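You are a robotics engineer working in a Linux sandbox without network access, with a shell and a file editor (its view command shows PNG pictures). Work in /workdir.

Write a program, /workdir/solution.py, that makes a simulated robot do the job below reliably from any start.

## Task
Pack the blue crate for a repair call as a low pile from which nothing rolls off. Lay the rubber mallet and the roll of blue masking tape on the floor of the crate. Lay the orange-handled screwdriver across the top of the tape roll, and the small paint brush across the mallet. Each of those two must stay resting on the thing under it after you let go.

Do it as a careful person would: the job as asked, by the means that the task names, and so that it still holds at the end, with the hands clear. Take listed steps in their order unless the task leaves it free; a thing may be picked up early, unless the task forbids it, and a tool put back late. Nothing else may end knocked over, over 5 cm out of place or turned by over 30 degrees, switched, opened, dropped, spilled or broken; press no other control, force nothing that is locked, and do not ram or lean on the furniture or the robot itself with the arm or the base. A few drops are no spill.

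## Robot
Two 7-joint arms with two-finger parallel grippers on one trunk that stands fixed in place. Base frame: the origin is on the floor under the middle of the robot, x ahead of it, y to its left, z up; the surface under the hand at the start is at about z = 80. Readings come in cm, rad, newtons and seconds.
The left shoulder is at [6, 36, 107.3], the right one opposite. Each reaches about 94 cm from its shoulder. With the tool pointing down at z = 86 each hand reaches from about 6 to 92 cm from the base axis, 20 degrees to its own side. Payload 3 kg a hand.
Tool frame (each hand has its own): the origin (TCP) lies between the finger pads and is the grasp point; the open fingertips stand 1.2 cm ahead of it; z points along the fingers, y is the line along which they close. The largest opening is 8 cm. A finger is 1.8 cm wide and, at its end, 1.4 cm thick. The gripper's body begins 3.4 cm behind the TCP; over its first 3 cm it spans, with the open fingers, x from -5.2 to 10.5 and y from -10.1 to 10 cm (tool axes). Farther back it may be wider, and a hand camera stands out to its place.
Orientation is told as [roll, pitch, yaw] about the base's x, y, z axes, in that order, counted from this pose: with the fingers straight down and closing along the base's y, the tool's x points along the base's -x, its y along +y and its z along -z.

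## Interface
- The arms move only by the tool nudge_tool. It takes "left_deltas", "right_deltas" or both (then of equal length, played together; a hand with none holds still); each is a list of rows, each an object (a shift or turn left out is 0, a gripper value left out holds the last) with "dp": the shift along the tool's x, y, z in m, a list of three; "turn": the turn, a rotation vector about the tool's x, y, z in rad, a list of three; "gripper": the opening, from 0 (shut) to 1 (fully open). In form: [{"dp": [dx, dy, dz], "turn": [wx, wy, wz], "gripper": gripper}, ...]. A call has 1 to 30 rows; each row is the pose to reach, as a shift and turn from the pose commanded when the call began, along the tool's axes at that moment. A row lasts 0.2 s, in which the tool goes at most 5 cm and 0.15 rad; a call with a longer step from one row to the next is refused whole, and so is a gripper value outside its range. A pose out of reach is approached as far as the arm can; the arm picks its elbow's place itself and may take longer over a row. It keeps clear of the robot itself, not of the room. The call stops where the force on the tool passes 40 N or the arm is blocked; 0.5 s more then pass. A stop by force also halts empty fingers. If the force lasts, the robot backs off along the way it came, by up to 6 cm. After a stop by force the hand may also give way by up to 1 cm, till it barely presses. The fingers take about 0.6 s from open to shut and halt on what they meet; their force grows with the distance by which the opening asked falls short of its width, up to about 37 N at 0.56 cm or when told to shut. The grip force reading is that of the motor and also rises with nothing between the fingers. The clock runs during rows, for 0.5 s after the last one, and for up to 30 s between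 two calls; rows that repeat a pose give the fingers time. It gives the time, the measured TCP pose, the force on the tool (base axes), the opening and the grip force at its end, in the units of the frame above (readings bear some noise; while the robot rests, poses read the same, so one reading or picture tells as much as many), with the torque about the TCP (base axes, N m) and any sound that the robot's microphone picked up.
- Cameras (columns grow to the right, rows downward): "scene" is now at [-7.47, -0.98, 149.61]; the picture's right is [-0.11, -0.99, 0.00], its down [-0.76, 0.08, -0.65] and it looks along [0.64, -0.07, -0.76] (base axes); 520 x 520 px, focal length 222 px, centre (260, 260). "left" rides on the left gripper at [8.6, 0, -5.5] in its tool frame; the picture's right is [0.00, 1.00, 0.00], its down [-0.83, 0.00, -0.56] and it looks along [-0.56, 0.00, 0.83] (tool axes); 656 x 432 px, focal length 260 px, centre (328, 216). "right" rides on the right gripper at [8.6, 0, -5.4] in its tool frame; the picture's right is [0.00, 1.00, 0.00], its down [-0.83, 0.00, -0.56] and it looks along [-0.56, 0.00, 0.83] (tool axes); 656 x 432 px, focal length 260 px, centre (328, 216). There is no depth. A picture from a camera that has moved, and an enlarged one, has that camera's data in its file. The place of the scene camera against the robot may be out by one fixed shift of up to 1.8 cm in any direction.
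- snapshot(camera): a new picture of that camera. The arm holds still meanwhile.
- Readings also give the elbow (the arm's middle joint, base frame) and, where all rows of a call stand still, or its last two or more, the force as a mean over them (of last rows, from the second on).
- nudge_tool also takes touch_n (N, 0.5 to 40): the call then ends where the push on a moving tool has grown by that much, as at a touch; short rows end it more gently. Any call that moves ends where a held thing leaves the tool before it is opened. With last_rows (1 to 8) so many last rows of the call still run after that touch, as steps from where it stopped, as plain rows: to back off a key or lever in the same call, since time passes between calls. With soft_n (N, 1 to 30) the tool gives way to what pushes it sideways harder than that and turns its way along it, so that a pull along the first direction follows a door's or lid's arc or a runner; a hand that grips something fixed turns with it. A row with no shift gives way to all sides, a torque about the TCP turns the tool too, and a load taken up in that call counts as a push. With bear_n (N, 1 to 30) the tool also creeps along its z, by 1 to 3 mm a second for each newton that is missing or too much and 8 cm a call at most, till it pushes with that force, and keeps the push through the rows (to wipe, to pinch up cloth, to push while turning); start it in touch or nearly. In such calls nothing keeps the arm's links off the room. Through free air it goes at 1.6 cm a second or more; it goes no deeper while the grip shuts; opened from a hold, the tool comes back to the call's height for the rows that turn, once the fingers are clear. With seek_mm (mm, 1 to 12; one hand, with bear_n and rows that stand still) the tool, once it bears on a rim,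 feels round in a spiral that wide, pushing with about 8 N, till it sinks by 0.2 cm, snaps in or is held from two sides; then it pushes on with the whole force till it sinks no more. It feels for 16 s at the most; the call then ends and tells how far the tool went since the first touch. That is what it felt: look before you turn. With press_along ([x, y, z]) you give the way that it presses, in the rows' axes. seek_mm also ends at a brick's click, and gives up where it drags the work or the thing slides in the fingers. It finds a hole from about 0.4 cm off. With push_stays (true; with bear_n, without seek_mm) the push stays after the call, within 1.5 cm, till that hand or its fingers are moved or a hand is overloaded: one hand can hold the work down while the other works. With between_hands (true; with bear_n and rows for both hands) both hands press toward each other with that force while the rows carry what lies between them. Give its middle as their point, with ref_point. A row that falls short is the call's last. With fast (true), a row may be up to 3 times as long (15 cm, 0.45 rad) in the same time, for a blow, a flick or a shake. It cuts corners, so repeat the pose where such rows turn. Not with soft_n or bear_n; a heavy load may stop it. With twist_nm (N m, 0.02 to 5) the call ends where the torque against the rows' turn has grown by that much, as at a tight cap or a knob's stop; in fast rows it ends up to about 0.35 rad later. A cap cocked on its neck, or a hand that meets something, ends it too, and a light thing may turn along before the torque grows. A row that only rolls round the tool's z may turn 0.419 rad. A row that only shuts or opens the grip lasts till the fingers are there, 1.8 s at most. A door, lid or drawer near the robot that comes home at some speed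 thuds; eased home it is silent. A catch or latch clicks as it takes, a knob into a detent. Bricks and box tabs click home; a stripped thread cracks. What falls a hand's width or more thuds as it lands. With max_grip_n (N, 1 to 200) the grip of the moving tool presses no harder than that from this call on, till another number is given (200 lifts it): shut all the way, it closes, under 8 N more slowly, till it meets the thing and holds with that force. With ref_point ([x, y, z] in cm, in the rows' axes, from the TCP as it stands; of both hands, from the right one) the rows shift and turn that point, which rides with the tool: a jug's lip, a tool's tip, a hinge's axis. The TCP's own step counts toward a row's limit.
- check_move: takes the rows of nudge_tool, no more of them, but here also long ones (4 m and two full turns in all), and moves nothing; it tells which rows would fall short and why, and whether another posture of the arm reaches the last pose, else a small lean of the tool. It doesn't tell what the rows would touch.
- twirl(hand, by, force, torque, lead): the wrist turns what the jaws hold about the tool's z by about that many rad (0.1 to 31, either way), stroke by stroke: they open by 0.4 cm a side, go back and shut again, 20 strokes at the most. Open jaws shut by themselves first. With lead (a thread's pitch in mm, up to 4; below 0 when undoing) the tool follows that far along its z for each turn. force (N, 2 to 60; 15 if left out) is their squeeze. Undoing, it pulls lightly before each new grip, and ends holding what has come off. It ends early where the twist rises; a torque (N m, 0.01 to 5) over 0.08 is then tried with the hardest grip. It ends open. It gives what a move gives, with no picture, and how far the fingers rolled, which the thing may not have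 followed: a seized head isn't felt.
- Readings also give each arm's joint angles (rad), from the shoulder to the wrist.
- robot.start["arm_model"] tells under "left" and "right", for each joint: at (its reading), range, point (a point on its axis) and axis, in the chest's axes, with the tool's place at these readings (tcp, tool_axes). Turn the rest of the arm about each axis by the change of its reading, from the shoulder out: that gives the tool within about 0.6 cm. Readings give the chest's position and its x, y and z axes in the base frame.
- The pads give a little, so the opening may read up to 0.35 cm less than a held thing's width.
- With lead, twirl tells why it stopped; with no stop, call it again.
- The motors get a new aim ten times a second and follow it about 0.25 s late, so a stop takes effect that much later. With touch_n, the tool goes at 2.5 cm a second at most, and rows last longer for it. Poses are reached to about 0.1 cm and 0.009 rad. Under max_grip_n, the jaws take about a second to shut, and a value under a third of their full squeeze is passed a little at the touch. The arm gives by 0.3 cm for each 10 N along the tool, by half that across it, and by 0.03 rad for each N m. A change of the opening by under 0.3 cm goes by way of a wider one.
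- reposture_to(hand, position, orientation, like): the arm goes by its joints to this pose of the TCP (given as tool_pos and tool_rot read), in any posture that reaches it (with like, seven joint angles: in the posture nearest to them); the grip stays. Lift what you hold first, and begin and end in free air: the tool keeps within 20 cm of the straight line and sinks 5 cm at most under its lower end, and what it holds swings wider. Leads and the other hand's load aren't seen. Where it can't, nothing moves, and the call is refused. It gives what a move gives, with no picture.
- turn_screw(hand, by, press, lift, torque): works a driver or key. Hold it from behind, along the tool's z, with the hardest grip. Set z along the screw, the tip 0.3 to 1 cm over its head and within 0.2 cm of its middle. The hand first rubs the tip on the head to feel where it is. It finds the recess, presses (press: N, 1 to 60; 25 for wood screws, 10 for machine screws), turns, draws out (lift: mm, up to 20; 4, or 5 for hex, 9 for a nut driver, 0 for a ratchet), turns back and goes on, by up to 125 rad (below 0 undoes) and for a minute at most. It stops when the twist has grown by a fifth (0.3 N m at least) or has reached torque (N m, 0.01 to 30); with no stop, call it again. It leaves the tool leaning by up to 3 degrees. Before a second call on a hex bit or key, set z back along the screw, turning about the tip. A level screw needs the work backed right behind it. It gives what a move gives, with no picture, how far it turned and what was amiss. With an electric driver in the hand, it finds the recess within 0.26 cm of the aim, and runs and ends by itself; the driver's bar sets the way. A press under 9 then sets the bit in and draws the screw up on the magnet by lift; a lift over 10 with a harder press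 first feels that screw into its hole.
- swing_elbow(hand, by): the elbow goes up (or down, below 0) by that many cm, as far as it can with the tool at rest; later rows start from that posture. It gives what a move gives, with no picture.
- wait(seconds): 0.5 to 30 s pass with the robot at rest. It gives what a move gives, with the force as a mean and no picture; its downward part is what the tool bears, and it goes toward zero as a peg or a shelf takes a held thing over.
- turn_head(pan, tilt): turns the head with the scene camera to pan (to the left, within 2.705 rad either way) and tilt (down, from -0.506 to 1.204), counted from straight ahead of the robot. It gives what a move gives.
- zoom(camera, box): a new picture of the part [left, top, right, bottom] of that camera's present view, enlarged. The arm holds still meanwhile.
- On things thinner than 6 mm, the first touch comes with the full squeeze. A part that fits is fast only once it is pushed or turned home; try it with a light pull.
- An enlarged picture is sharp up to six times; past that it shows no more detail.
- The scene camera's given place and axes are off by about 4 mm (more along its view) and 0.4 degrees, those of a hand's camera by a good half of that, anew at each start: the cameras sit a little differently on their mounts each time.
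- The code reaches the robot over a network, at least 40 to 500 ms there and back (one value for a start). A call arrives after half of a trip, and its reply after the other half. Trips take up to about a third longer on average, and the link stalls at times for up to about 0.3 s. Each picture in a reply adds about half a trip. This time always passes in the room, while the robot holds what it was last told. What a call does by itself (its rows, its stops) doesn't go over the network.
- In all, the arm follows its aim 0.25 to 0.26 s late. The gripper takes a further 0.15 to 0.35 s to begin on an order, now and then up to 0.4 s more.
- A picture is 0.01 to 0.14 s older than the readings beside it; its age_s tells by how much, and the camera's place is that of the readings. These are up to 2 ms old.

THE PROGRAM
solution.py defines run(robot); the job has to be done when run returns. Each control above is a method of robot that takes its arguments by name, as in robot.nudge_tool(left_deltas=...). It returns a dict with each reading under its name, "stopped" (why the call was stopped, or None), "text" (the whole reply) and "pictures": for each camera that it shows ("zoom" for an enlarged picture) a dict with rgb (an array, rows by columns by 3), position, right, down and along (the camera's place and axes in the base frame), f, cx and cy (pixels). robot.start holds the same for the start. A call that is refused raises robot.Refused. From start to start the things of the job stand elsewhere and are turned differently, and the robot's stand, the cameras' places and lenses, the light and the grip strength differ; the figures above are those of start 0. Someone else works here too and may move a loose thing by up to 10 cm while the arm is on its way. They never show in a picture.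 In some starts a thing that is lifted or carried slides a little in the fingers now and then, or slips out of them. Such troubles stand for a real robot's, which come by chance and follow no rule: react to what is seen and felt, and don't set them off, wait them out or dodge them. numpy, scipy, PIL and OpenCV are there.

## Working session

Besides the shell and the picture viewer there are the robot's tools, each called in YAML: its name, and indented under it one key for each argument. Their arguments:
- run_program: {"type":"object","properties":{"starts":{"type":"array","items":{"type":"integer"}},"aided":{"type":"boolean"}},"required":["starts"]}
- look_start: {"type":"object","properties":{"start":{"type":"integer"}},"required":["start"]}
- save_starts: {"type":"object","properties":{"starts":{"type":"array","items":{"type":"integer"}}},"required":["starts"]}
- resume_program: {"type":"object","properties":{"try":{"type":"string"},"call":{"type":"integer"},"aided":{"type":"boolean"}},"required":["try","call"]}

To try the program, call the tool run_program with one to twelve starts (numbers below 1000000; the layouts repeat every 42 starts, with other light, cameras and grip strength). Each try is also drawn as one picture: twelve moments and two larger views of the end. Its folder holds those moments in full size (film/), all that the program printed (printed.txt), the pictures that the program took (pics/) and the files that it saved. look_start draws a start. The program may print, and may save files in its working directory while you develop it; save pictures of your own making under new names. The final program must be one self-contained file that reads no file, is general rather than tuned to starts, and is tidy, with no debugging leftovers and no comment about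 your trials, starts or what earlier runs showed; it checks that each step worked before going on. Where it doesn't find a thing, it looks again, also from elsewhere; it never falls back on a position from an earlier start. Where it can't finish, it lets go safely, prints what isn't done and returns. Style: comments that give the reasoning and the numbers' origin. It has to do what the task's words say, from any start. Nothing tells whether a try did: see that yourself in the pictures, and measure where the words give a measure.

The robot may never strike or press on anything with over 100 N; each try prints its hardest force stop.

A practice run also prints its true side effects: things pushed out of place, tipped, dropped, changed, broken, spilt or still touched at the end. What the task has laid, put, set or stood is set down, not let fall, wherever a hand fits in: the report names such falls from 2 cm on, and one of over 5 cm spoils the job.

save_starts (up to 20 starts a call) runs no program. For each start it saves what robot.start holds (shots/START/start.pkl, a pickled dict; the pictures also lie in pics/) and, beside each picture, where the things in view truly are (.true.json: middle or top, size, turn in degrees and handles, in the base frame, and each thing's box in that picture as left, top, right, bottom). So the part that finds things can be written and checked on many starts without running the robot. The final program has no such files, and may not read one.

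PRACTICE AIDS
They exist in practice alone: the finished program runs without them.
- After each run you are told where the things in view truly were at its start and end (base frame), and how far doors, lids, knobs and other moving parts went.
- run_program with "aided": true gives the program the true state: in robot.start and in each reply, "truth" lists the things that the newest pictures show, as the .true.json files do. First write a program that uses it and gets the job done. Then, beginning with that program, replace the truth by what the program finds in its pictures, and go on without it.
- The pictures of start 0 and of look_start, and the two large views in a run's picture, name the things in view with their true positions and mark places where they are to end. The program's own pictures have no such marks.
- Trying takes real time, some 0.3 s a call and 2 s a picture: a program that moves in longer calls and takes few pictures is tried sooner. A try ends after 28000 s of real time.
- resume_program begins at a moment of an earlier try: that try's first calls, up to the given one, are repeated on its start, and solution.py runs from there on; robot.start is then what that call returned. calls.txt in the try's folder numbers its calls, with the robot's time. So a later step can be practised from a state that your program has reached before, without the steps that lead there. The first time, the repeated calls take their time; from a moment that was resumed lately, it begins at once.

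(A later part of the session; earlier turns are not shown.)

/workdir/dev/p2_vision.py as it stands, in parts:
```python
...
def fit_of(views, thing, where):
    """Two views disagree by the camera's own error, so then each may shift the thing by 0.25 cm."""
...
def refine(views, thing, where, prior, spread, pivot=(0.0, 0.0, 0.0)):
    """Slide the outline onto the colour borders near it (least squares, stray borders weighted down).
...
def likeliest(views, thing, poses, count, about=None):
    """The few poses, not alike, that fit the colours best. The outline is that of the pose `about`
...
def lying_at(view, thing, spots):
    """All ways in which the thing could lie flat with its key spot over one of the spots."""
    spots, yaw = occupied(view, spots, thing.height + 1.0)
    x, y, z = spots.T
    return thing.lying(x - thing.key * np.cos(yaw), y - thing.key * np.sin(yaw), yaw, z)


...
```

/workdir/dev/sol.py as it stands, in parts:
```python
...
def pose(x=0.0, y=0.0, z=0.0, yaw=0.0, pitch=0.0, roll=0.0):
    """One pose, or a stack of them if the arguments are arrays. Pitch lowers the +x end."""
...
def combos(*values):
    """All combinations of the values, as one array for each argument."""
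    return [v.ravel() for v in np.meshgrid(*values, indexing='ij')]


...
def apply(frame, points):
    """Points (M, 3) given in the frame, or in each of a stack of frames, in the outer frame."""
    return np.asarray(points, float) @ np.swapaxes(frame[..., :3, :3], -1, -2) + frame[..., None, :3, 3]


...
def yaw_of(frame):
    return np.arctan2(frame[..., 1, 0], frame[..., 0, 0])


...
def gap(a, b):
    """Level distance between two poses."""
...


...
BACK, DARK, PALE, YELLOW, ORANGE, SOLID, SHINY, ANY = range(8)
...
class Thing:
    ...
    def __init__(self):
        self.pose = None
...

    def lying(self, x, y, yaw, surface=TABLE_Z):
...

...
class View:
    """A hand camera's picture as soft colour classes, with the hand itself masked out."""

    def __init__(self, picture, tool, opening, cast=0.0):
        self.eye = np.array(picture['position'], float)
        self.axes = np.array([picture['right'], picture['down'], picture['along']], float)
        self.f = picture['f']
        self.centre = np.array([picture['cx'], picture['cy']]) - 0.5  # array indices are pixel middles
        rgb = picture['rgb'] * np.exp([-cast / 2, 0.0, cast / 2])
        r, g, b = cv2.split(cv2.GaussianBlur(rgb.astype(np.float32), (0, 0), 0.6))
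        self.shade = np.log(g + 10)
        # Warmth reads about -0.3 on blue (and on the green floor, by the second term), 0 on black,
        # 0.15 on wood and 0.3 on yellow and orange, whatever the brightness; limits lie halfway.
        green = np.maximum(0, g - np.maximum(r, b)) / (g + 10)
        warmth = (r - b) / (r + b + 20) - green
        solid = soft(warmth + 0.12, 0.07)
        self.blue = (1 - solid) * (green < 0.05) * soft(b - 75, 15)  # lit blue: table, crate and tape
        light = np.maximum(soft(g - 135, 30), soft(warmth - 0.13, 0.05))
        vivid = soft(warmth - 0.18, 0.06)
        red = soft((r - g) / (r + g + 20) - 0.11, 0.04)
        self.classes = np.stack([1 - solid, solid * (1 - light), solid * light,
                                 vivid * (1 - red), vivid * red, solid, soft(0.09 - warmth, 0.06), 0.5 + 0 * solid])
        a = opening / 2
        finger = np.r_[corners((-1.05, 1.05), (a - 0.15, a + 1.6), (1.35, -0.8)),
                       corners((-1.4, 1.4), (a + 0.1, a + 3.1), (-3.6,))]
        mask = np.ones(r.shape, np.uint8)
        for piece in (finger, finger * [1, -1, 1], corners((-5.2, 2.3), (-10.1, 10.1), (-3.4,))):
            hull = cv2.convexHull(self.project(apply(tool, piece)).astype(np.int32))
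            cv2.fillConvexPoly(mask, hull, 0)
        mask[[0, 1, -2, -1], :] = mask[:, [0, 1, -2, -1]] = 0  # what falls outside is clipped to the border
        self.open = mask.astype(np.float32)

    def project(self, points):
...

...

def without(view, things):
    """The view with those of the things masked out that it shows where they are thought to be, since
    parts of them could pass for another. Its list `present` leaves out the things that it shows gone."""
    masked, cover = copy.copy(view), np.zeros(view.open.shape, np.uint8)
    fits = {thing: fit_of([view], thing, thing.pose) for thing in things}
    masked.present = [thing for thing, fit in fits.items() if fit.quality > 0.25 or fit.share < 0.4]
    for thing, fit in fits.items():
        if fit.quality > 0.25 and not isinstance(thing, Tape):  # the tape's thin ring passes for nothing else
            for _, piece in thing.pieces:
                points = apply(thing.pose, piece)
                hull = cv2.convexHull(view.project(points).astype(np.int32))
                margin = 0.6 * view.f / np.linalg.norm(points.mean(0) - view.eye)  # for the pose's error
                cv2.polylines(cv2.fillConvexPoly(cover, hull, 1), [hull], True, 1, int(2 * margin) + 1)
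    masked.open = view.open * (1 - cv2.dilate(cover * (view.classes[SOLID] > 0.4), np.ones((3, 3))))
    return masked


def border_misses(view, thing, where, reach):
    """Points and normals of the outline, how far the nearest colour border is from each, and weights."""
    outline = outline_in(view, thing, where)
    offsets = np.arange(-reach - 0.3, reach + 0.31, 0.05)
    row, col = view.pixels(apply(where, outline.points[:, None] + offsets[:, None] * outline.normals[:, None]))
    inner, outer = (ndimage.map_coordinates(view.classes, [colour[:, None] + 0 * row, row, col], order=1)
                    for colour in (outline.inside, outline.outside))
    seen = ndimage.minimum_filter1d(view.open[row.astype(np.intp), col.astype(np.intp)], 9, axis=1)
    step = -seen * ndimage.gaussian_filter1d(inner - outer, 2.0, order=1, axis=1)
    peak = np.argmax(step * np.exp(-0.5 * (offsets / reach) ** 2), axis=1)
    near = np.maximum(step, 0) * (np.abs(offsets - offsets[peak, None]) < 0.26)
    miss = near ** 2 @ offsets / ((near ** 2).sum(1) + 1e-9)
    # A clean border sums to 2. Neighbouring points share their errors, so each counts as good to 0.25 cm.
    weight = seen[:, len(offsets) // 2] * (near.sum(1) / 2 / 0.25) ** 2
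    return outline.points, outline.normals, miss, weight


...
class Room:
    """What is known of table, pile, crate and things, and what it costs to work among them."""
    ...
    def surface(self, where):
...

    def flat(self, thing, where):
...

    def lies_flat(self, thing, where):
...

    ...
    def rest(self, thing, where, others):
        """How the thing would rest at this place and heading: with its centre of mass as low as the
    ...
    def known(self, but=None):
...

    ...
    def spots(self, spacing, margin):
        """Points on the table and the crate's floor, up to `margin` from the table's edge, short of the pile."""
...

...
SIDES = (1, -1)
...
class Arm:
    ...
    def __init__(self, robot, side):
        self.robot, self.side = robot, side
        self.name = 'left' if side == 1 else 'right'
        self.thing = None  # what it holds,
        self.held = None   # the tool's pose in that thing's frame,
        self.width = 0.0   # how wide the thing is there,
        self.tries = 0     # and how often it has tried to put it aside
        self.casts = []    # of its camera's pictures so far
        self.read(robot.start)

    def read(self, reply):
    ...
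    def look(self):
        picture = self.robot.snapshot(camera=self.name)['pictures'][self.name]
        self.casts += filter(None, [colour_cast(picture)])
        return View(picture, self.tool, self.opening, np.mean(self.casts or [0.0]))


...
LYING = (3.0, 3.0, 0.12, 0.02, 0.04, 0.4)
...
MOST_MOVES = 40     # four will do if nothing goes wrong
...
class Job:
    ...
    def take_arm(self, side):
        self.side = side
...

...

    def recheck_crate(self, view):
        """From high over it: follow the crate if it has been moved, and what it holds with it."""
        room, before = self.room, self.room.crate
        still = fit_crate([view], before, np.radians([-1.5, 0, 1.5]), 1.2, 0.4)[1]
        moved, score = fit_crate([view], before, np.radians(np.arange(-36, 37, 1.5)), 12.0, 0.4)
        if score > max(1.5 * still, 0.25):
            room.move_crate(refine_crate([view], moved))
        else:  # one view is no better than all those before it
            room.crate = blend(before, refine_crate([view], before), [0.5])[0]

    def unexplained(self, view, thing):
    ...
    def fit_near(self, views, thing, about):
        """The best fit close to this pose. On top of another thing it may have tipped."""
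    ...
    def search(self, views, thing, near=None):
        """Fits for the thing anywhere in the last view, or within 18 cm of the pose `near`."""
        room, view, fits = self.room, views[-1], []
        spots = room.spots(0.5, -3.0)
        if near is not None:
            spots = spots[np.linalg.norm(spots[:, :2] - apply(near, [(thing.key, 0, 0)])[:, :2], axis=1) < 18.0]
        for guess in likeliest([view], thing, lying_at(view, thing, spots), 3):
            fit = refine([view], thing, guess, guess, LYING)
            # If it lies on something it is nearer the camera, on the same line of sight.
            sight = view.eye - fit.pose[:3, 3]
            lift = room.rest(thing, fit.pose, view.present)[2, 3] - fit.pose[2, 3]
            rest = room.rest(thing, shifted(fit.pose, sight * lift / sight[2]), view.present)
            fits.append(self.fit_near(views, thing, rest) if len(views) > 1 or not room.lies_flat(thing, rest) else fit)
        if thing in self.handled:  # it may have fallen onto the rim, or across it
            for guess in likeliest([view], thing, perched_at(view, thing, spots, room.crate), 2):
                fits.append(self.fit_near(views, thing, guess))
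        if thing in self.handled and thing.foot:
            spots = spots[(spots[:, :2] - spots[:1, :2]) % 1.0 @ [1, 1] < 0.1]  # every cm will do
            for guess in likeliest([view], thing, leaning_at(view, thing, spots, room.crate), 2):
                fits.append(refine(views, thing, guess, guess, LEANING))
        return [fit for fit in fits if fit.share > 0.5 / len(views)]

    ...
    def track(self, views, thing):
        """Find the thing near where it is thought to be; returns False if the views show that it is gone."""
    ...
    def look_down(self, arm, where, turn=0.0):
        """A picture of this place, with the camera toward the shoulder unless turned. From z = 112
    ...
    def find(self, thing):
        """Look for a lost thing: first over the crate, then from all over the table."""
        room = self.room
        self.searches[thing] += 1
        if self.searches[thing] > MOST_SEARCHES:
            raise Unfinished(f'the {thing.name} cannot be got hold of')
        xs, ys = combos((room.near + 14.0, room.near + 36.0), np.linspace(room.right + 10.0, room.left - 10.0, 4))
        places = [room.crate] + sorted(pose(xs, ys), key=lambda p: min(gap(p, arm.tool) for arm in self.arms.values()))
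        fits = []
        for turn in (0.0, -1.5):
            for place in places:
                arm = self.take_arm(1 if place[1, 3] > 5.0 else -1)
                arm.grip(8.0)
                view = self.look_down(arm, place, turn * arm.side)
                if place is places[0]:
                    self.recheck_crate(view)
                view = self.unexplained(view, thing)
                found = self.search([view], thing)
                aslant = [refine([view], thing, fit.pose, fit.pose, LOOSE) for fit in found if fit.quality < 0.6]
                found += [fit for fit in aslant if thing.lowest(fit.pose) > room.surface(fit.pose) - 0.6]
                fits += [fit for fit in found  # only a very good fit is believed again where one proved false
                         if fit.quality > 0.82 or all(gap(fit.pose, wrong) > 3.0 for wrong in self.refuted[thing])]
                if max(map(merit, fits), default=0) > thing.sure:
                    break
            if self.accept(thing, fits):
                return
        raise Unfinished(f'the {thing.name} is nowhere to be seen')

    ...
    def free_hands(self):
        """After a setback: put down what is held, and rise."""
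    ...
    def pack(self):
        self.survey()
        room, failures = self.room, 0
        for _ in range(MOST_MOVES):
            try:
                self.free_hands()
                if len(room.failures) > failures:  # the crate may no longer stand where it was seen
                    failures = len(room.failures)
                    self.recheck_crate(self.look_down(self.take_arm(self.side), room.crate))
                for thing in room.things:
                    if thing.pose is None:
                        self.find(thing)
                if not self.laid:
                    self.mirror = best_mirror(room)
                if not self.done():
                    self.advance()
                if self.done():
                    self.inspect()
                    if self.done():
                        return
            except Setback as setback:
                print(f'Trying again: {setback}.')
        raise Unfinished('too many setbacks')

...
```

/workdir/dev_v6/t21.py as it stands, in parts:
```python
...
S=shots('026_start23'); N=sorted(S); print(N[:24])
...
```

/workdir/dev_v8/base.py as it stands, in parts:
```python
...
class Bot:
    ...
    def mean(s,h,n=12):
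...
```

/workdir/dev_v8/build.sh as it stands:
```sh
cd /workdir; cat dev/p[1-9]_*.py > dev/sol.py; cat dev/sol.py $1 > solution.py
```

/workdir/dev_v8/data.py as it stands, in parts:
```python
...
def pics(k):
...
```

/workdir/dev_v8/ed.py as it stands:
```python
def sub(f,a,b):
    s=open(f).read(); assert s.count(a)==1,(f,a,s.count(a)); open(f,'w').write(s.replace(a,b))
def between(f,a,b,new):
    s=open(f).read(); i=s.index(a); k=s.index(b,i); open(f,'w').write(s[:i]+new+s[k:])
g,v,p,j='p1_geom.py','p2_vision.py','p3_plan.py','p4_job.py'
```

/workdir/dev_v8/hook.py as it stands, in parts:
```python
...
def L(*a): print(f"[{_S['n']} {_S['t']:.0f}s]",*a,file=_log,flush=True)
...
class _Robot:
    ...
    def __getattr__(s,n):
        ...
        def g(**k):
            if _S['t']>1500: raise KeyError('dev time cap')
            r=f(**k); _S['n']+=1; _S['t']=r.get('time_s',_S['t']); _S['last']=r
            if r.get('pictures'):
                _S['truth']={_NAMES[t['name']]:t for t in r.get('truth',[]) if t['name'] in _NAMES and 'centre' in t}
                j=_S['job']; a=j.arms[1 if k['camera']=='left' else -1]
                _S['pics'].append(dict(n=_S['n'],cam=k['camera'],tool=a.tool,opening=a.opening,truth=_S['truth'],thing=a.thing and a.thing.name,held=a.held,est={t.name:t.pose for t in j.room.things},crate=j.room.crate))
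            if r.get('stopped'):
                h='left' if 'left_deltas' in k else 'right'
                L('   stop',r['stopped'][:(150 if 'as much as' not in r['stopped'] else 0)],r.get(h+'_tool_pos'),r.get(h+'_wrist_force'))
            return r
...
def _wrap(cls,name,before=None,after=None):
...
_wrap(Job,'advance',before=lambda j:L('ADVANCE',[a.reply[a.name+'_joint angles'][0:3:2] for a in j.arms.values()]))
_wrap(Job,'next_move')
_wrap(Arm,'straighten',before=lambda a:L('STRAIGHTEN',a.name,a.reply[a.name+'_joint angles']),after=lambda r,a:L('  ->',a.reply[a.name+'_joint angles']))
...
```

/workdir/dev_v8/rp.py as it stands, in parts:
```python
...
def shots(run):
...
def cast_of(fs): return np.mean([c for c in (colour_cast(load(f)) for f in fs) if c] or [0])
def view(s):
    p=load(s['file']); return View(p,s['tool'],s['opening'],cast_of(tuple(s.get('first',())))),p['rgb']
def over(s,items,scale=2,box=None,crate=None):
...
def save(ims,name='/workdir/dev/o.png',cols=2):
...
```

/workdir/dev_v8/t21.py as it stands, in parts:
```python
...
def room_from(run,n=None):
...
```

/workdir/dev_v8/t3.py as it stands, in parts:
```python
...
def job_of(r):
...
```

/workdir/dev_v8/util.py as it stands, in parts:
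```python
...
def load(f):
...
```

View /workdir/dev/o.png

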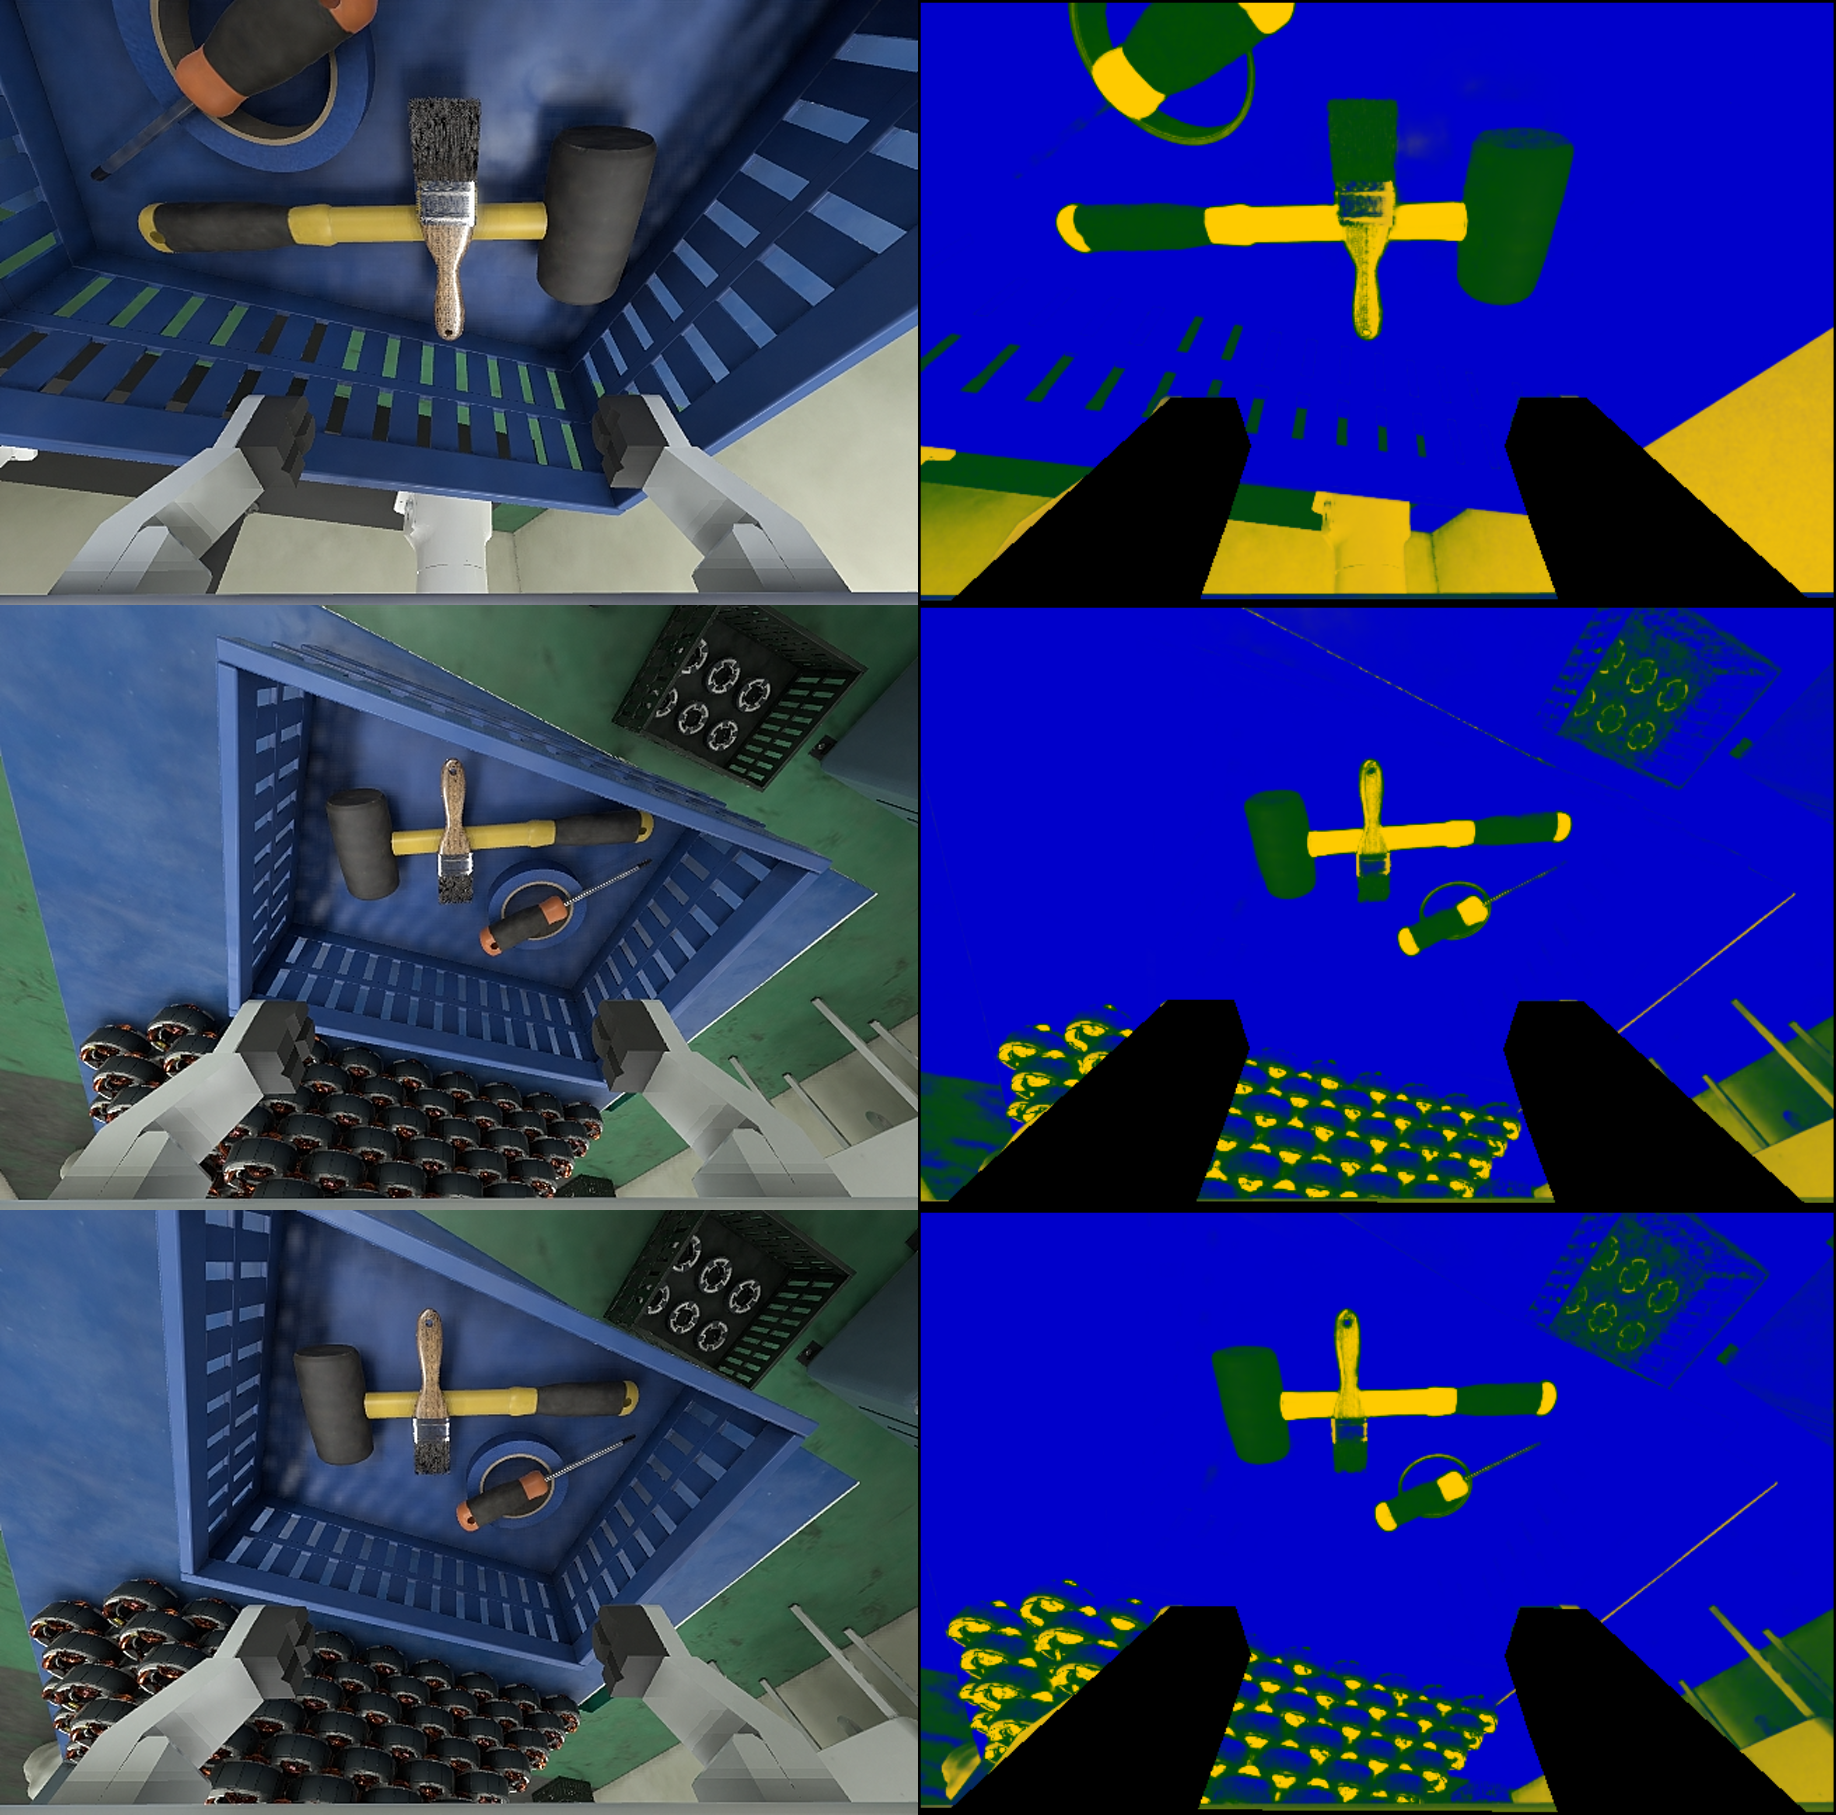

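```bash
cd /workdir/dev; cat t21.py | head -30; export OMP_NUM_THREADS=1 PYTHONPATH=.:$PYTHONPATH; cat > t34.py <<'E'
from rp import *
from t21 import room_from
import t3
def P(P): return 'None' if P is None else f"({P[0,3]:.2f},{P[1,3]:.2f},{P[2,3]:.2f} y{np.degrees(yaw_of(P)):.1f} p{np.degrees(np.arcsin(-P[2,0])):.1f} r{np.degrees(np.arcsin(P[2,1])):.1f})"
if __name__=='__main__':
    run='033_start70'; S=shots(run); r=room_from(run,152); print(r.near,r.right,r.left,r.pile_front,r.pile_end)
    for t in r.things: print(t.name,P(t.pose))
    J=t3.job_of(r); J.handled=set(r.things)
    V=[view(S[n])[0] for n in (150,152)]
    for v in V: print(v.eye)
    for t in r.things:
        U=[J.unexplained(v,t) for v in V]
        print(t.name,[np.round(fit_of([v],t,t.pose)[1:],2) for v in U],[[o.name for o in u.present] for u in U])
        for u in ([U[0]],[U[1]],U):
            f=J.fit_near(u,t,t.pose); print('   ',P(f.pose),np.round(f[1:],2))
    save([over(S[n],[(t,t.pose) for t in r.things],scale=2,box=(100,0,600,300)) for n in (150,152)])
E
python t34.py 2>&1 | tail -30
```

```text
from rp import *
import sys

def room_from(run,n=None):
    S=shots(run); N=sorted(S); r=Room()
    r.near,r.right,r.left,r.pile_front,r.pile_end=measure_table(view(S[N[0]])[0],view(S[N[1]])[0])
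    s=S[n or N[3]]; r.crate=s['crate']
    for t in r.things: t.pose=s['est'][t.name]
    return r
if __name__=='__main__':
    r=room_from('026_start23',82); print(r.near,r.right,r.left,r.pile_front,r.pile_end)
    t=r.screwdriver; t.pose=t.lying(96,-20.2,np.radians(-60))
    yaw,toward,lean=combos(around(24),around(32),np.linspace(0,1.1,23))
    H=pose(yaw=toward,pitch=-lean)@pose(yaw=yaw-toward)@DOWN
    tip=np.c_[np.clip(-H[:,2,:2]/0.2,-1,1)*[0.9,1.4],np.full(len(H),1.2)]
    H[:,:3,3]=-np.einsum('nij,nj->ni',H[:,:3,:3],tip)
    for s,z in((-9,1.2),(-7,1.3),(-4.5,1.3),(-1,1),(3,0)):
        spot=apply(t.pose,[(s,0,z)])[0]; T=shifted(H,spot)
        sp,b,tw=posture(-1,T)[:3]; sph=posture(-1,hover_over(T))[0]
        free=r.clearance(-1,T,np.zeros(len(T)),r.others(t))
        ok=(b>.12)&(tw>TWIST_RANGE[0]+.1)&(tw<TWIST_RANGE[1]-.1)
        line=f's{s}:'
        for lim in(71.3,71.75,72.5,73.5,75):
            m=ok&(np.maximum(sp,sph)<lim)
            if m.any(): k=np.flatnonzero(m)[free[m].argmax()]; line+=f' |span<{lim} free {free[k]:.1f} lean{np.degrees(lean[k]):.0f} tow{np.degrees(toward[k]):.0f} yaw{np.degrees(yaw[k]):.0f}'
        print(line)
    save([over(S[n],[],scale=1) for n in (N[1],N[2],86)if n in S])
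47.0 -55.5 38.0 99.5 -42.0
mallet (58.55,-8.24,82.64 y-65.2 p-2.0 r-0.7)
tape (63.79,-0.03,81.79 y171.0 p0.1 r0.1)
screwdriver (61.92,1.81,84.01 y141.8 p6.8 r0.0)
brush (59.83,-12.20,84.17 y24.7 p0.5 r-0.0)
[ 70.5   -7.52 104.1 ]
[ 45.6  -18.39 117.19]
mallet [array([0.77, 0.91]), array([0.07, 1.  ])] [['tape', 'screwdriver', 'brush'], []]
    (58.52,-8.27,82.64 y-64.3 p-1.5 r-0.4) [0.81 0.91]
    (57.62,-9.31,82.66 y-62.0 p0.7 r-0.1) [0.73 1.  ]
    (58.02,-8.94,81.74 y-63.8 p-3.2 r0.2) [0.81 0.95]
tape [array([0.25, 0.62]), array([0.05, 1.  ])] [['mallet', 'screwdriver', 'brush'], []]
    (64.79,0.22,81.84 y171.0 p0.1 r0.2) [1.   0.47]
    (63.69,-0.74,81.82 y169.8 p-0.4 r0.6) [0.8 1. ]
    (63.69,-0.73,81.82 y169.0 p-0.5 r0.6) [0.55 0.82]
screwdriver [array([0.37, 0.82]), array([0.22, 1.  ])] [['mallet', 'tape', 'brush'], []]
    (62.26,2.00,83.98 y142.1 p2.9 r0.1) [0.56 0.79]
    (61.17,0.96,83.97 y143.4 p5.0 r-0.5) [0.54 1.  ]
    (62.04,2.19,83.97 y142.5 p-7.4 r0.0) [0.42 0.89]
brush [array([0.74, 0.86]), array([0.18, 1.  ])] [['mallet', 'tape', 'screwdriver'], []]
    (59.90,-12.05,84.21 y24.4 p7.6 r-0.1) [0.8  0.88]
    (58.92,-12.97,84.18 y24.3 p9.3 r-0.7) [0.66 1.  ]
    (60.02,-12.20,84.12 y22.0 p20.9 r-1.1) [0.55 0.9 ]
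```

View /workdir/dev/o.png

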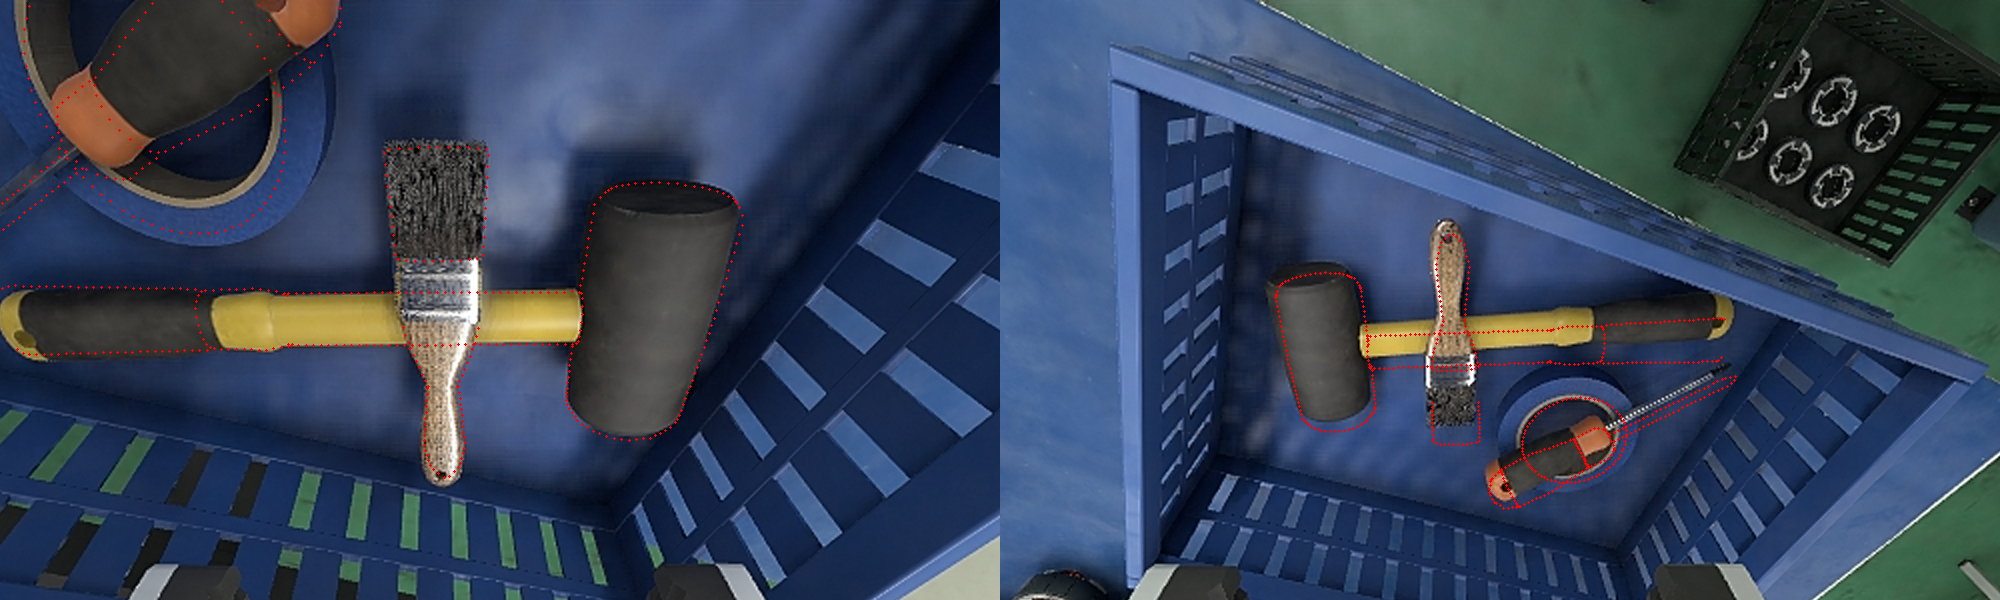

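```bash
cd /workdir/dev; export OMP_NUM_THREADS=1 PYTHONPATH=.:$PYTHONPATH; cat > t35.py <<'E'
# how well does a camera shift explain single-view errors (aided runs)
from rp import *
import os,t3
def one(run):
    try: S=shots(run)
    except Exception: return []
    r=Room(); out=[]
    for n,s in S.items():
        if not s['truth'] or s['crate'] is None or s['thing']: continue
        v=None; r.crate=s['crate']
        for t in (r.tape,r.brush,r.screwdriver,r.mallet):
            T=s['truth'].get(t.name)
            if T is None or (T.get('tilt') or 0)>8: continue
            P=t.lying(*T['centre'][:2],np.radians(T['yaw'])); P=r.flat(t,P)
            z0={'tape':1.2,'brush':.6,'screwdriver':1.5,'mallet':2.9}[t.name]
            if abs(T['centre'][2]-r.surface(P)-z0)>0.25: continue
            v=v or view(s)[0]
            if np.linalg.norm(v.eye-P[:3,3])>45: continue
            f=refine([v],t,P,P,(3,3,.01,.005,.005,.4))
            if f.share>0.85 and f.quality>0.65: out.append((run,s['cam'],t.name,s['tool'],v.eye,P[:3,3],(f.pose-P)[:2,3],yaw_of(P)))
    return out
if __name__=='__main__':
    from multiprocessing import Pool
    runs=[os.path.basename(d) for d in sorted(glob.glob('/workdir/runs/*')) if os.path.exists(d+'/pics.pkl') and 14<=int(os.path.basename(d)[:3])<=25]
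    last={r.split('_')[1]:r for r in runs}
    R=[x for l in Pool(2).map(one,list(last.values())) for x in l]
    pickle.dump(R,open('cal.pkl','wb')); print(len(R),len(last))
E
time python t35.py 2>/dev/null
cat > t36.py <<'E'
import pickle,numpy as np,collections
R=pickle.load(open('cal.pkl','rb')); G=collections.defaultdict(list)
for x in R: G[x[:2]].append(x)
def rows(x):
    _,_,name,tool,eye,p,e,yaw=x; ray=p-eye; Pj=np.c_[np.eye(2),-ray[:2]/ray[2]]
    A=Pj@tool[:3,:3]; B=Pj@np.array([np.cross(a,ray) for a in tool[:3,:3].T]).T
    return np.c_[A,B],e
tot=collections.defaultdict(list); by=collections.defaultdict(list)
for k,xs in sorted(G.items()):
    if len(xs)<10: continue
    A=np.concatenate([rows(x)[0] for x in xs]); e=np.concatenate([x[6] for x in xs]); line=f'{k} n{len(xs)}'
    for name,cols in (('none',[]),('xy',[0,1]),('xyz',[0,1,2]),('6',range(6))):
        cols=list(cols); pr=np.array([.3,.3,.3,.005,.005,.005])[cols]
        d=np.linalg.solve(A[:,cols].T@A[:,cols]+np.diag((.08/pr)**2),A[:,cols].T@e) if cols else np.zeros(0)
        res=(e-A[:,cols]@d).reshape(-1,2); tot[name]+=list(np.linalg.norm(res,axis=1)); line+=f' {name} {np.sqrt((res**2).sum(1).mean()):.2f}'
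    for x,r in zip(xs,res): c,s=np.cos(x[7]),np.sin(x[7]); by[x[2]].append((c*r[0]+s*r[1],-s*r[0]+c*r[1]))
    print(line,d[:3].round(2),np.degrees(d[3:]).round(2))
for k,v in tot.items(): print(k,np.percentile(v,[50,90,99]).round(2))
for k,v in by.items(): print(k,np.mean(v,0).round(2),np.std(v,0).round(2))
E
python t36.py
```

```text
473 18
('014_start10', 'right') n14 none 0.31 xy 0.18 xyz 0.17 6 0.12 [0.11 0.14 0.23] [-0.05 -0.47 -0.3 ]
('014_start16', 'right') n13 none 0.41 xy 0.16 xyz 0.16 6 0.15 [-0.44  0.13 -0.02] [-0.04  0.18 -0.  ]
('014_start17', 'right') n15 none 0.46 xy 0.21 xyz 0.16 6 0.11 [-0.07  0.2   0.27] [-0.11 -0.58 -0.05]
('014_start19', 'right') n12 none 0.13 xy 0.09 xyz 0.08 6 0.07 [ 0.08 -0.04  0.24] [-0.03 -0.15 -0.1 ]
('016_start13', 'right') n11 none 0.25 xy 0.19 xyz 0.17 6 0.13 [-0.03  0.08  0.32] [-0.22 -0.29  0.39]
('016_start2', 'left') n13 none 0.28 xy 0.11 xyz 0.10 6 0.09 [ 0.2  -0.12 -0.13] [-0.06  0.15 -0.03]
('016_start2', 'right') n15 none 0.25 xy 0.19 xyz 0.13 6 0.12 [ 0.29  0.19 -0.19] [ 0.15 -0.19  0.11]
('016_start3', 'right') n12 none 0.25 xy 0.15 xyz 0.12 6 0.11 [ 0.04 -0.05  0.35] [ 0.12 -0.21  0.21]
('016_start4', 'right') n16 none 0.15 xy 0.15 xyz 0.14 6 0.10 [0.22 0.14 0.16] [ 0.18 -0.41  0.11]
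('016_start7', 'right') n20 none 0.51 xy 0.12 xyz 0.10 6 0.08 [0.29 0.04 0.16] [ 0.12  0.2  -0.08]
('017_start1', 'right') n21 none 0.21 xy 0.14 xyz 0.14 6 0.10 [-0.13 -0.18 -0.05] [-0.18  0.35  0.25]
('017_start15', 'right') n33 none 0.21 xy 0.11 xyz 0.11 6 0.09 [ 0.05  0.11 -0.09] [ 0.13 -0.25 -0.28]
('020_start0', 'right') n62 none 0.20 xy 0.09 xyz 0.08 6 0.08 [-0.19  0.16  0.09] [ 0.05 -0.01  0.16]
('020_start14', 'right') n26 none 0.17 xy 0.16 xyz 0.16 6 0.12 [0.17 0.02 0.07] [-0.15 -0.4   0.17]
('020_start6', 'right') n23 none 0.29 xy 0.21 xyz 0.16 6 0.16 [-0.03  0.11  0.56] [-0.15 -0.14  0.08]
('020_start9', 'right') n31 none 0.26 xy 0.16 xyz 0.16 6 0.15 [ 0.13 -0.04 -0.01] [ 0.26 -0.22  0.06]
('024_start12', 'left') n18 none 0.31 xy 0.13 xyz 0.13 6 0.11 [-0.24  0.08  0.01] [-0.13 -0.04  0.5 ]
('024_start12', 'right') n27 none 0.18 xy 0.13 xyz 0.12 6 0.12 [0.06 0.13 0.14] [-0.02 -0.16  0.03]
('024_start18', 'right') n17 none 0.29 xy 0.12 xyz 0.10 6 0.06 [0.43 0.07 0.12] [ 0.04 -0.38 -0.14]
none [0.21 0.42 0.59]
xy [0.1  0.23 0.35]
xyz [0.09 0.21 0.33]
6 [0.08 0.17 0.3 ]
screwdriver [-0.04 -0.02] [0.09 0.05]
mallet [ 0.04 -0.01] [0.11 0.05]
tape [ 0. -0.] [0.06 0.05]
brush [-0.09  0.01] [0.06 0.04]
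real	0m21.988s
user	0m36.310s
sys	0m2.737s
```

```bash
cd /workdir/dev; export OMP_NUM_THREADS=1 PYTHONPATH=.:$PYTHONPATH; cat > t37.py <<'E'
from t34 import *
run='033_start70'; S=shots(run); ims=[]
for n in (160,166):
    r=room_from(run,n); J=t3.job_of(r); J.handled=set(r.things); t=r.mallet
    for o in r.things: print(o.name,P(o.pose))
    v=view(S[n])[0]; u=J.unexplained(v,t); print([o.name for o in u.present])
    for g in likeliest([u],t,lying_at(u,t,r.spots(.5,-3)),3):
        f=refine([u],t,g,g,LYING); print(' flat',P(g),P(f.pose),np.round(f[1:],2),'rest',P(r.rest(t,f.pose,u.present)))
    for f in J.search([u],t): print('  ',P(f.pose),np.round(f[1:],2))
    ims.append((view(S[n])[1]*(0.3+0.7*u.open[...,None])).astype(np.uint8))
save(ims)
E
python t37.py 2>&1 | tail -40
```

```text
mallet (58.29,-8.99,82.72 y-63.8 p-1.6 r-0.4)
tape (63.79,-0.03,81.79 y171.0 p0.1 r0.1)
screwdriver (61.92,1.81,84.01 y141.8 p6.8 r0.0)
brush (59.71,-12.53,81.25 y24.2 p-1.4 r0.0)
['tape', 'screwdriver']
 flat (57.50,-8.40,82.70 y-60.0 p-3.4 r0.0) (58.23,-8.91,82.73 y-64.0 p-2.4 r-0.0) [0.45 0.5 ] rest (58.23,-8.91,82.70 y-64.0 p-3.4 r-0.0)
 flat (59.28,-10.76,82.70 y-66.0 p-3.4 r0.0) (58.25,-8.98,82.57 y-64.0 p-2.9 r-0.3) [0.45 0.5 ] rest (58.25,-8.98,82.70 y-64.0 p-3.4 r-0.0)
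 flat (58.78,-9.26,82.70 y-66.0 p-3.4 r0.0) (58.24,-8.94,82.66 y-64.0 p-2.6 r-0.3) [0.45 0.5 ] rest (58.24,-8.94,82.70 y-64.0 p-3.4 r-0.0)
   (58.23,-8.91,82.73 y-64.0 p-2.4 r-0.0) [0.45 0.5 ]
   (58.25,-8.98,82.57 y-64.0 p-2.9 r-0.3) [0.45 0.5 ]
   (58.24,-8.94,82.66 y-64.0 p-2.6 r-0.3) [0.45 0.5 ]
mallet None
tape (63.79,-0.03,81.79 y171.0 p0.1 r0.1)
screwdriver (61.92,1.81,84.01 y141.8 p6.8 r0.0)
brush (59.71,-12.53,81.25 y24.2 p-1.4 r0.0)
['brush']
 flat (56.78,-7.76,82.70 y-66.0 p-3.4 r0.0) (57.66,-9.39,82.74 y-62.2 p1.2 r0.1) [0.84 0.91] rest (57.66,-9.38,84.25 y-62.2 p2.3 r0.0)
 flat (59.50,-13.10,82.70 y120.0 p-3.4 r-0.0) (59.54,-12.94,82.69 y118.8 p-4.0 r0.1) [0.32 0.91] rest (59.54,-12.95,84.15 y118.8 p2.3 r-0.0)
 flat (56.28,-6.26,82.70 y-66.0 p-3.4 r0.0) (56.50,-7.15,82.76 y-63.4 p-2.9 r-0.1) [0.43 0.92] rest (56.49,-7.14,84.39 y-63.4 p2.3 r0.0)
   (57.38,-9.69,84.03 y-60.4 p7.2 r2.5) [0.78 0.92]
   (59.54,-12.94,82.69 y118.8 p-4.0 r0.1) [0.32 0.91]
   (57.32,-9.60,84.03 y-60.6 p6.5 r2.5) [0.77 0.91]
   (50.73,-5.62,97.73 y-53.7 p22.4 r1.9) [0.11 0.8 ]
   (54.11,-11.28,97.11 y114.9 p17.6 r-1.2) [0.19 0.95]
   (56.63,-11.07,88.80 y-55.6 p25.4 r7.4) [0.63 0.92]
   (56.80,-9.88,86.17 y-58.9 p13.2 r5.1) [0.64 0.92]
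```

View /workdir/dev/o.png

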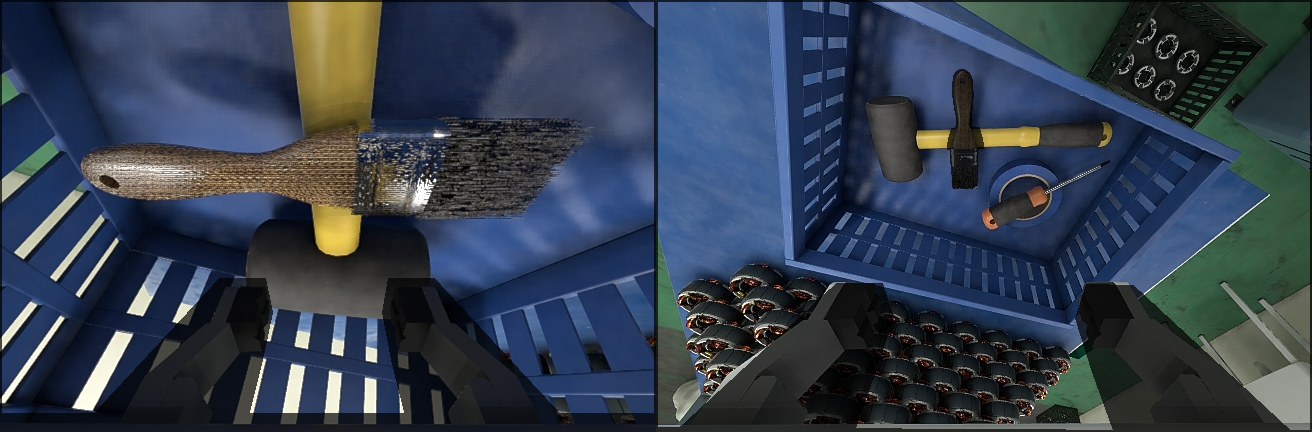

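```bash
cd /workdir/dev; export OMP_NUM_THREADS=1 PYTHONPATH=.:$PYTHONPATH; cat > e11.py <<'E'
from ed import *
sub(v,'''    def __init__(self, picture, tool, opening, cast=0.0):
        self.eye = np.array(picture['position'], float)
''','''    def __init__(self, picture, tool, opening, cast=0.0, mounting=(0.0, 0.0)):
        self.eye = picture['position'] + tool[:3, :2] @ mounting
''')
between(v,"def without(view, things):","def border_misses",'''def without(view, things):
    """The view with those of the things masked out that it shows within about 1 cm of where they are thought
    to be, since parts of them could pass for another. Its list `present` leaves out those that it shows gone."""
    masked, cover = copy.copy(view), np.zeros(view.open.shape, np.uint8)
    masked.present, play = [], pose(*combos(*[np.linspace(-0.8, 0.8, 5)] * 2))
    for thing in things:
        fit = fit_of([view], thing, likeliest([view], thing, play @ thing.pose, 1, thing.pose)[0])
        if fit.quality > 0.3 or fit.share < 0.4:
            masked.present.append(thing)
        if fit.quality > 0.3 and not isinstance(thing, Tape):  # the tape's thin ring passes for nothing else
            for _, piece in thing.pieces:
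                points = apply(fit.pose, piece)
                hull = cv2.convexHull(view.project(points).astype(np.int32))
                margin = 0.6 * view.f / np.linalg.norm(points.mean(0) - view.eye)  # for the pose's error
                cv2.polylines(cv2.fillConvexPoly(cover, hull, 1), [hull], True, 1, int(2 * margin) + 1)
    masked.open = view.open * (1 - cv2.dilate(cover * (view.classes[SOLID] > 0.4), np.ones((3, 3))))
    return masked


''')
sub(j,'''        self.casts = []    # of its camera's pictures so far
''','''        self.casts = []    # of its camera's pictures so far
        self.mounting = np.zeros(2)  # by which its camera sits off its stated place, along the tool's x and y
''')
sub(j,"return View(picture, self.tool, self.opening, np.mean(self.casts or [0.0]))","return View(picture, self.tool, self.opening, np.mean(self.casts or [0.0]), self.mounting)")
sub(j,'''    def recheck_crate(self, view):
''','''    def calibrate(self, arm):
        """A camera may sit 0.6 cm off its stated place, which two views of a thing would take for a change of
        its height. Look at a thing from three sides and find the shift with which the views agree."""
        for thing in sorted(self.room.known(), key=lambda thing: gap(thing.pose, pose(62.0, 36.0 * arm.side)))[:2]:
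            rows, places = [], []
            for turn in (-1.4, 0.0, 1.4):
                if self.track([self.look_down(arm, thing.pose, turn)], thing):
                    rows += list(np.c_[np.eye(2), -arm.tool[:2, :2]])
                    places += list(thing.pose[:2, 3])
            if len(rows) == 6:
                answer = np.linalg.lstsq(rows, places, rcond=None)[0]
                if np.abs(rows @ answer - places).max() < 0.25:  # or else someone has moved it meanwhile
                    thing.pose[:2, 3], arm.mounting = answer[:2], answer[2:]
                    return

    def recheck_crate(self, view):
''')
sub(j,'''            fits.append(self.fit_near(views, thing, rest) if len(views) > 1 or not room.lies_flat(thing, rest) else fit)
''','''            resting = fit if len(views) == 1 and room.lies_flat(thing, rest) else self.fit_near(views, thing, rest)
            beneath = len(views) == 1 and fit.quality > resting.quality + 0.15  # the other may be the one on top
            fits.append(fit if beneath else resting)
''')
sub(j,'''                fits += [fit for fit in found  # only a very good fit is believed again where one proved false
                         if fit.quality > 0.82 or all(gap(fit.pose, wrong) > 3.0 for wrong in self.refuted[thing])]
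''','''                for fit in found:  # it must fit all the better where fits have proved false before
                    doubt = 0.15 * sum(gap(fit.pose, wrong) < 3.0 for wrong in self.refuted[thing])
                    fits.append(fit._replace(quality=fit.quality - doubt))
''')
sub(j,'''        room, failures = self.room, 0
        for _ in range(MOST_MOVES):
            try:
                self.free_hands()
''','''        room, failures, uncalibrated = self.room, 0, list(SIDES)
        for _ in range(MOST_MOVES):
            try:
                self.free_hands()
                while uncalibrated:
                    self.calibrate(self.take_arm(uncalibrated.pop()))
''')
sub('hook.py',"_wrap(Job,'next_move')","_wrap(Job,'next_move'); _wrap(Job,'calibrate',after=lambda r,j,a:L('CALIB',a.name,a.mounting.round(2)))")
sub('hook.py',"crate=j.room.crate))","crate=j.room.crate,mounting=a.mounting))")
sub('rp.py',"cast_of(tuple(s.get('first',())))),p['rgb']","cast_of(tuple(s.get('first',()))),s.get('mounting',(0.,0.))),p['rgb']")
E
python e11.py; bash build.sh dev/hook.py; awk 'length>120' sol.py; python t34.py 2>&1 | tail -17; cat > t38.py <<'E'
from t34 import *
import time
run='033_start70'; S=shots(run)
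for m in ((0,0),(-.5,0)):
  for t_,ns in (('brush',(150,152)),('screwdriver',(114,116))):
    r=room_from(run,ns[1]); J=t3.job_of(r); J.handled=set(r.things); t=getattr(r,t_)
    V=[view({**S[n],'mounting':m})[0] for n in ns]; t0=time.time()
    print(m,t_,J.track(V,t),P(t.pose),round(time.time()-t0,2))
E
python t38.py 2>&1 | tail
```

```text
[ 45.6  -18.39 117.19]
mallet [array([0.77, 0.91]), array([0.12, 0.9 ])] [['tape', 'screwdriver', 'brush'], ['tape', 'screwdriver', 'brush']]
    (58.52,-8.27,82.64 y-64.3 p-1.5 r-0.4) [0.81 0.91]
    (57.62,-9.31,82.66 y-61.9 p0.7 r-0.1) [0.81 0.91]
    (58.03,-8.92,81.75 y-63.8 p-3.3 r0.2) [0.86 0.9 ]
tape [array([0.27, 0.62]), array([0.14, 0.72])] [['mallet', 'screwdriver', 'brush'], ['mallet', 'screwdriver', 'brush']]
    (64.78,0.23,81.84 y169.8 p0.2 r0.2) [1.   0.49]
    (63.70,-0.69,81.84 y168.5 p-0.1 r0.1) [0.93 0.64]
    (64.78,0.23,81.84 y169.8 p0.2 r0.2) [0.43 0.58]
screwdriver [array([0.37, 0.82]), array([0.22, 1.  ])] [['mallet', 'tape', 'brush'], ['mallet', 'tape', 'brush']]
    (62.26,2.00,83.98 y142.1 p2.9 r0.1) [0.56 0.79]
    (61.17,0.96,83.97 y143.4 p5.0 r-0.5) [0.54 1.  ]
    (62.04,2.19,83.97 y142.5 p-7.4 r0.0) [0.42 0.89]
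brush [array([0.74, 0.86]), array([0.3 , 0.76])] [['mallet', 'tape', 'screwdriver'], ['mallet', 'tape', 'screwdriver']]
    (59.90,-12.05,84.21 y24.4 p7.6 r-0.1) [0.8  0.88]
    (59.48,-12.69,84.27 y24.0 p15.9 r-0.6) [0.78 0.73]
    (60.01,-12.17,84.11 y22.3 p21.0 r-0.9) [0.72 0.74]
(0, 0) brush True (60.01,-12.17,84.11 y22.3 p21.0 r-0.9) 0.08
(0, 0) screwdriver True (61.50,1.21,83.82 y144.4 p1.5 r-0.1) 0.94
(-0.5, 0) brush True (59.46,-12.30,84.10 y24.0 p11.1 r-0.3) 0.08
(-0.5, 0) screwdriver True (61.74,1.51,83.88 y142.0 p6.5 r0.0) 0.1
```

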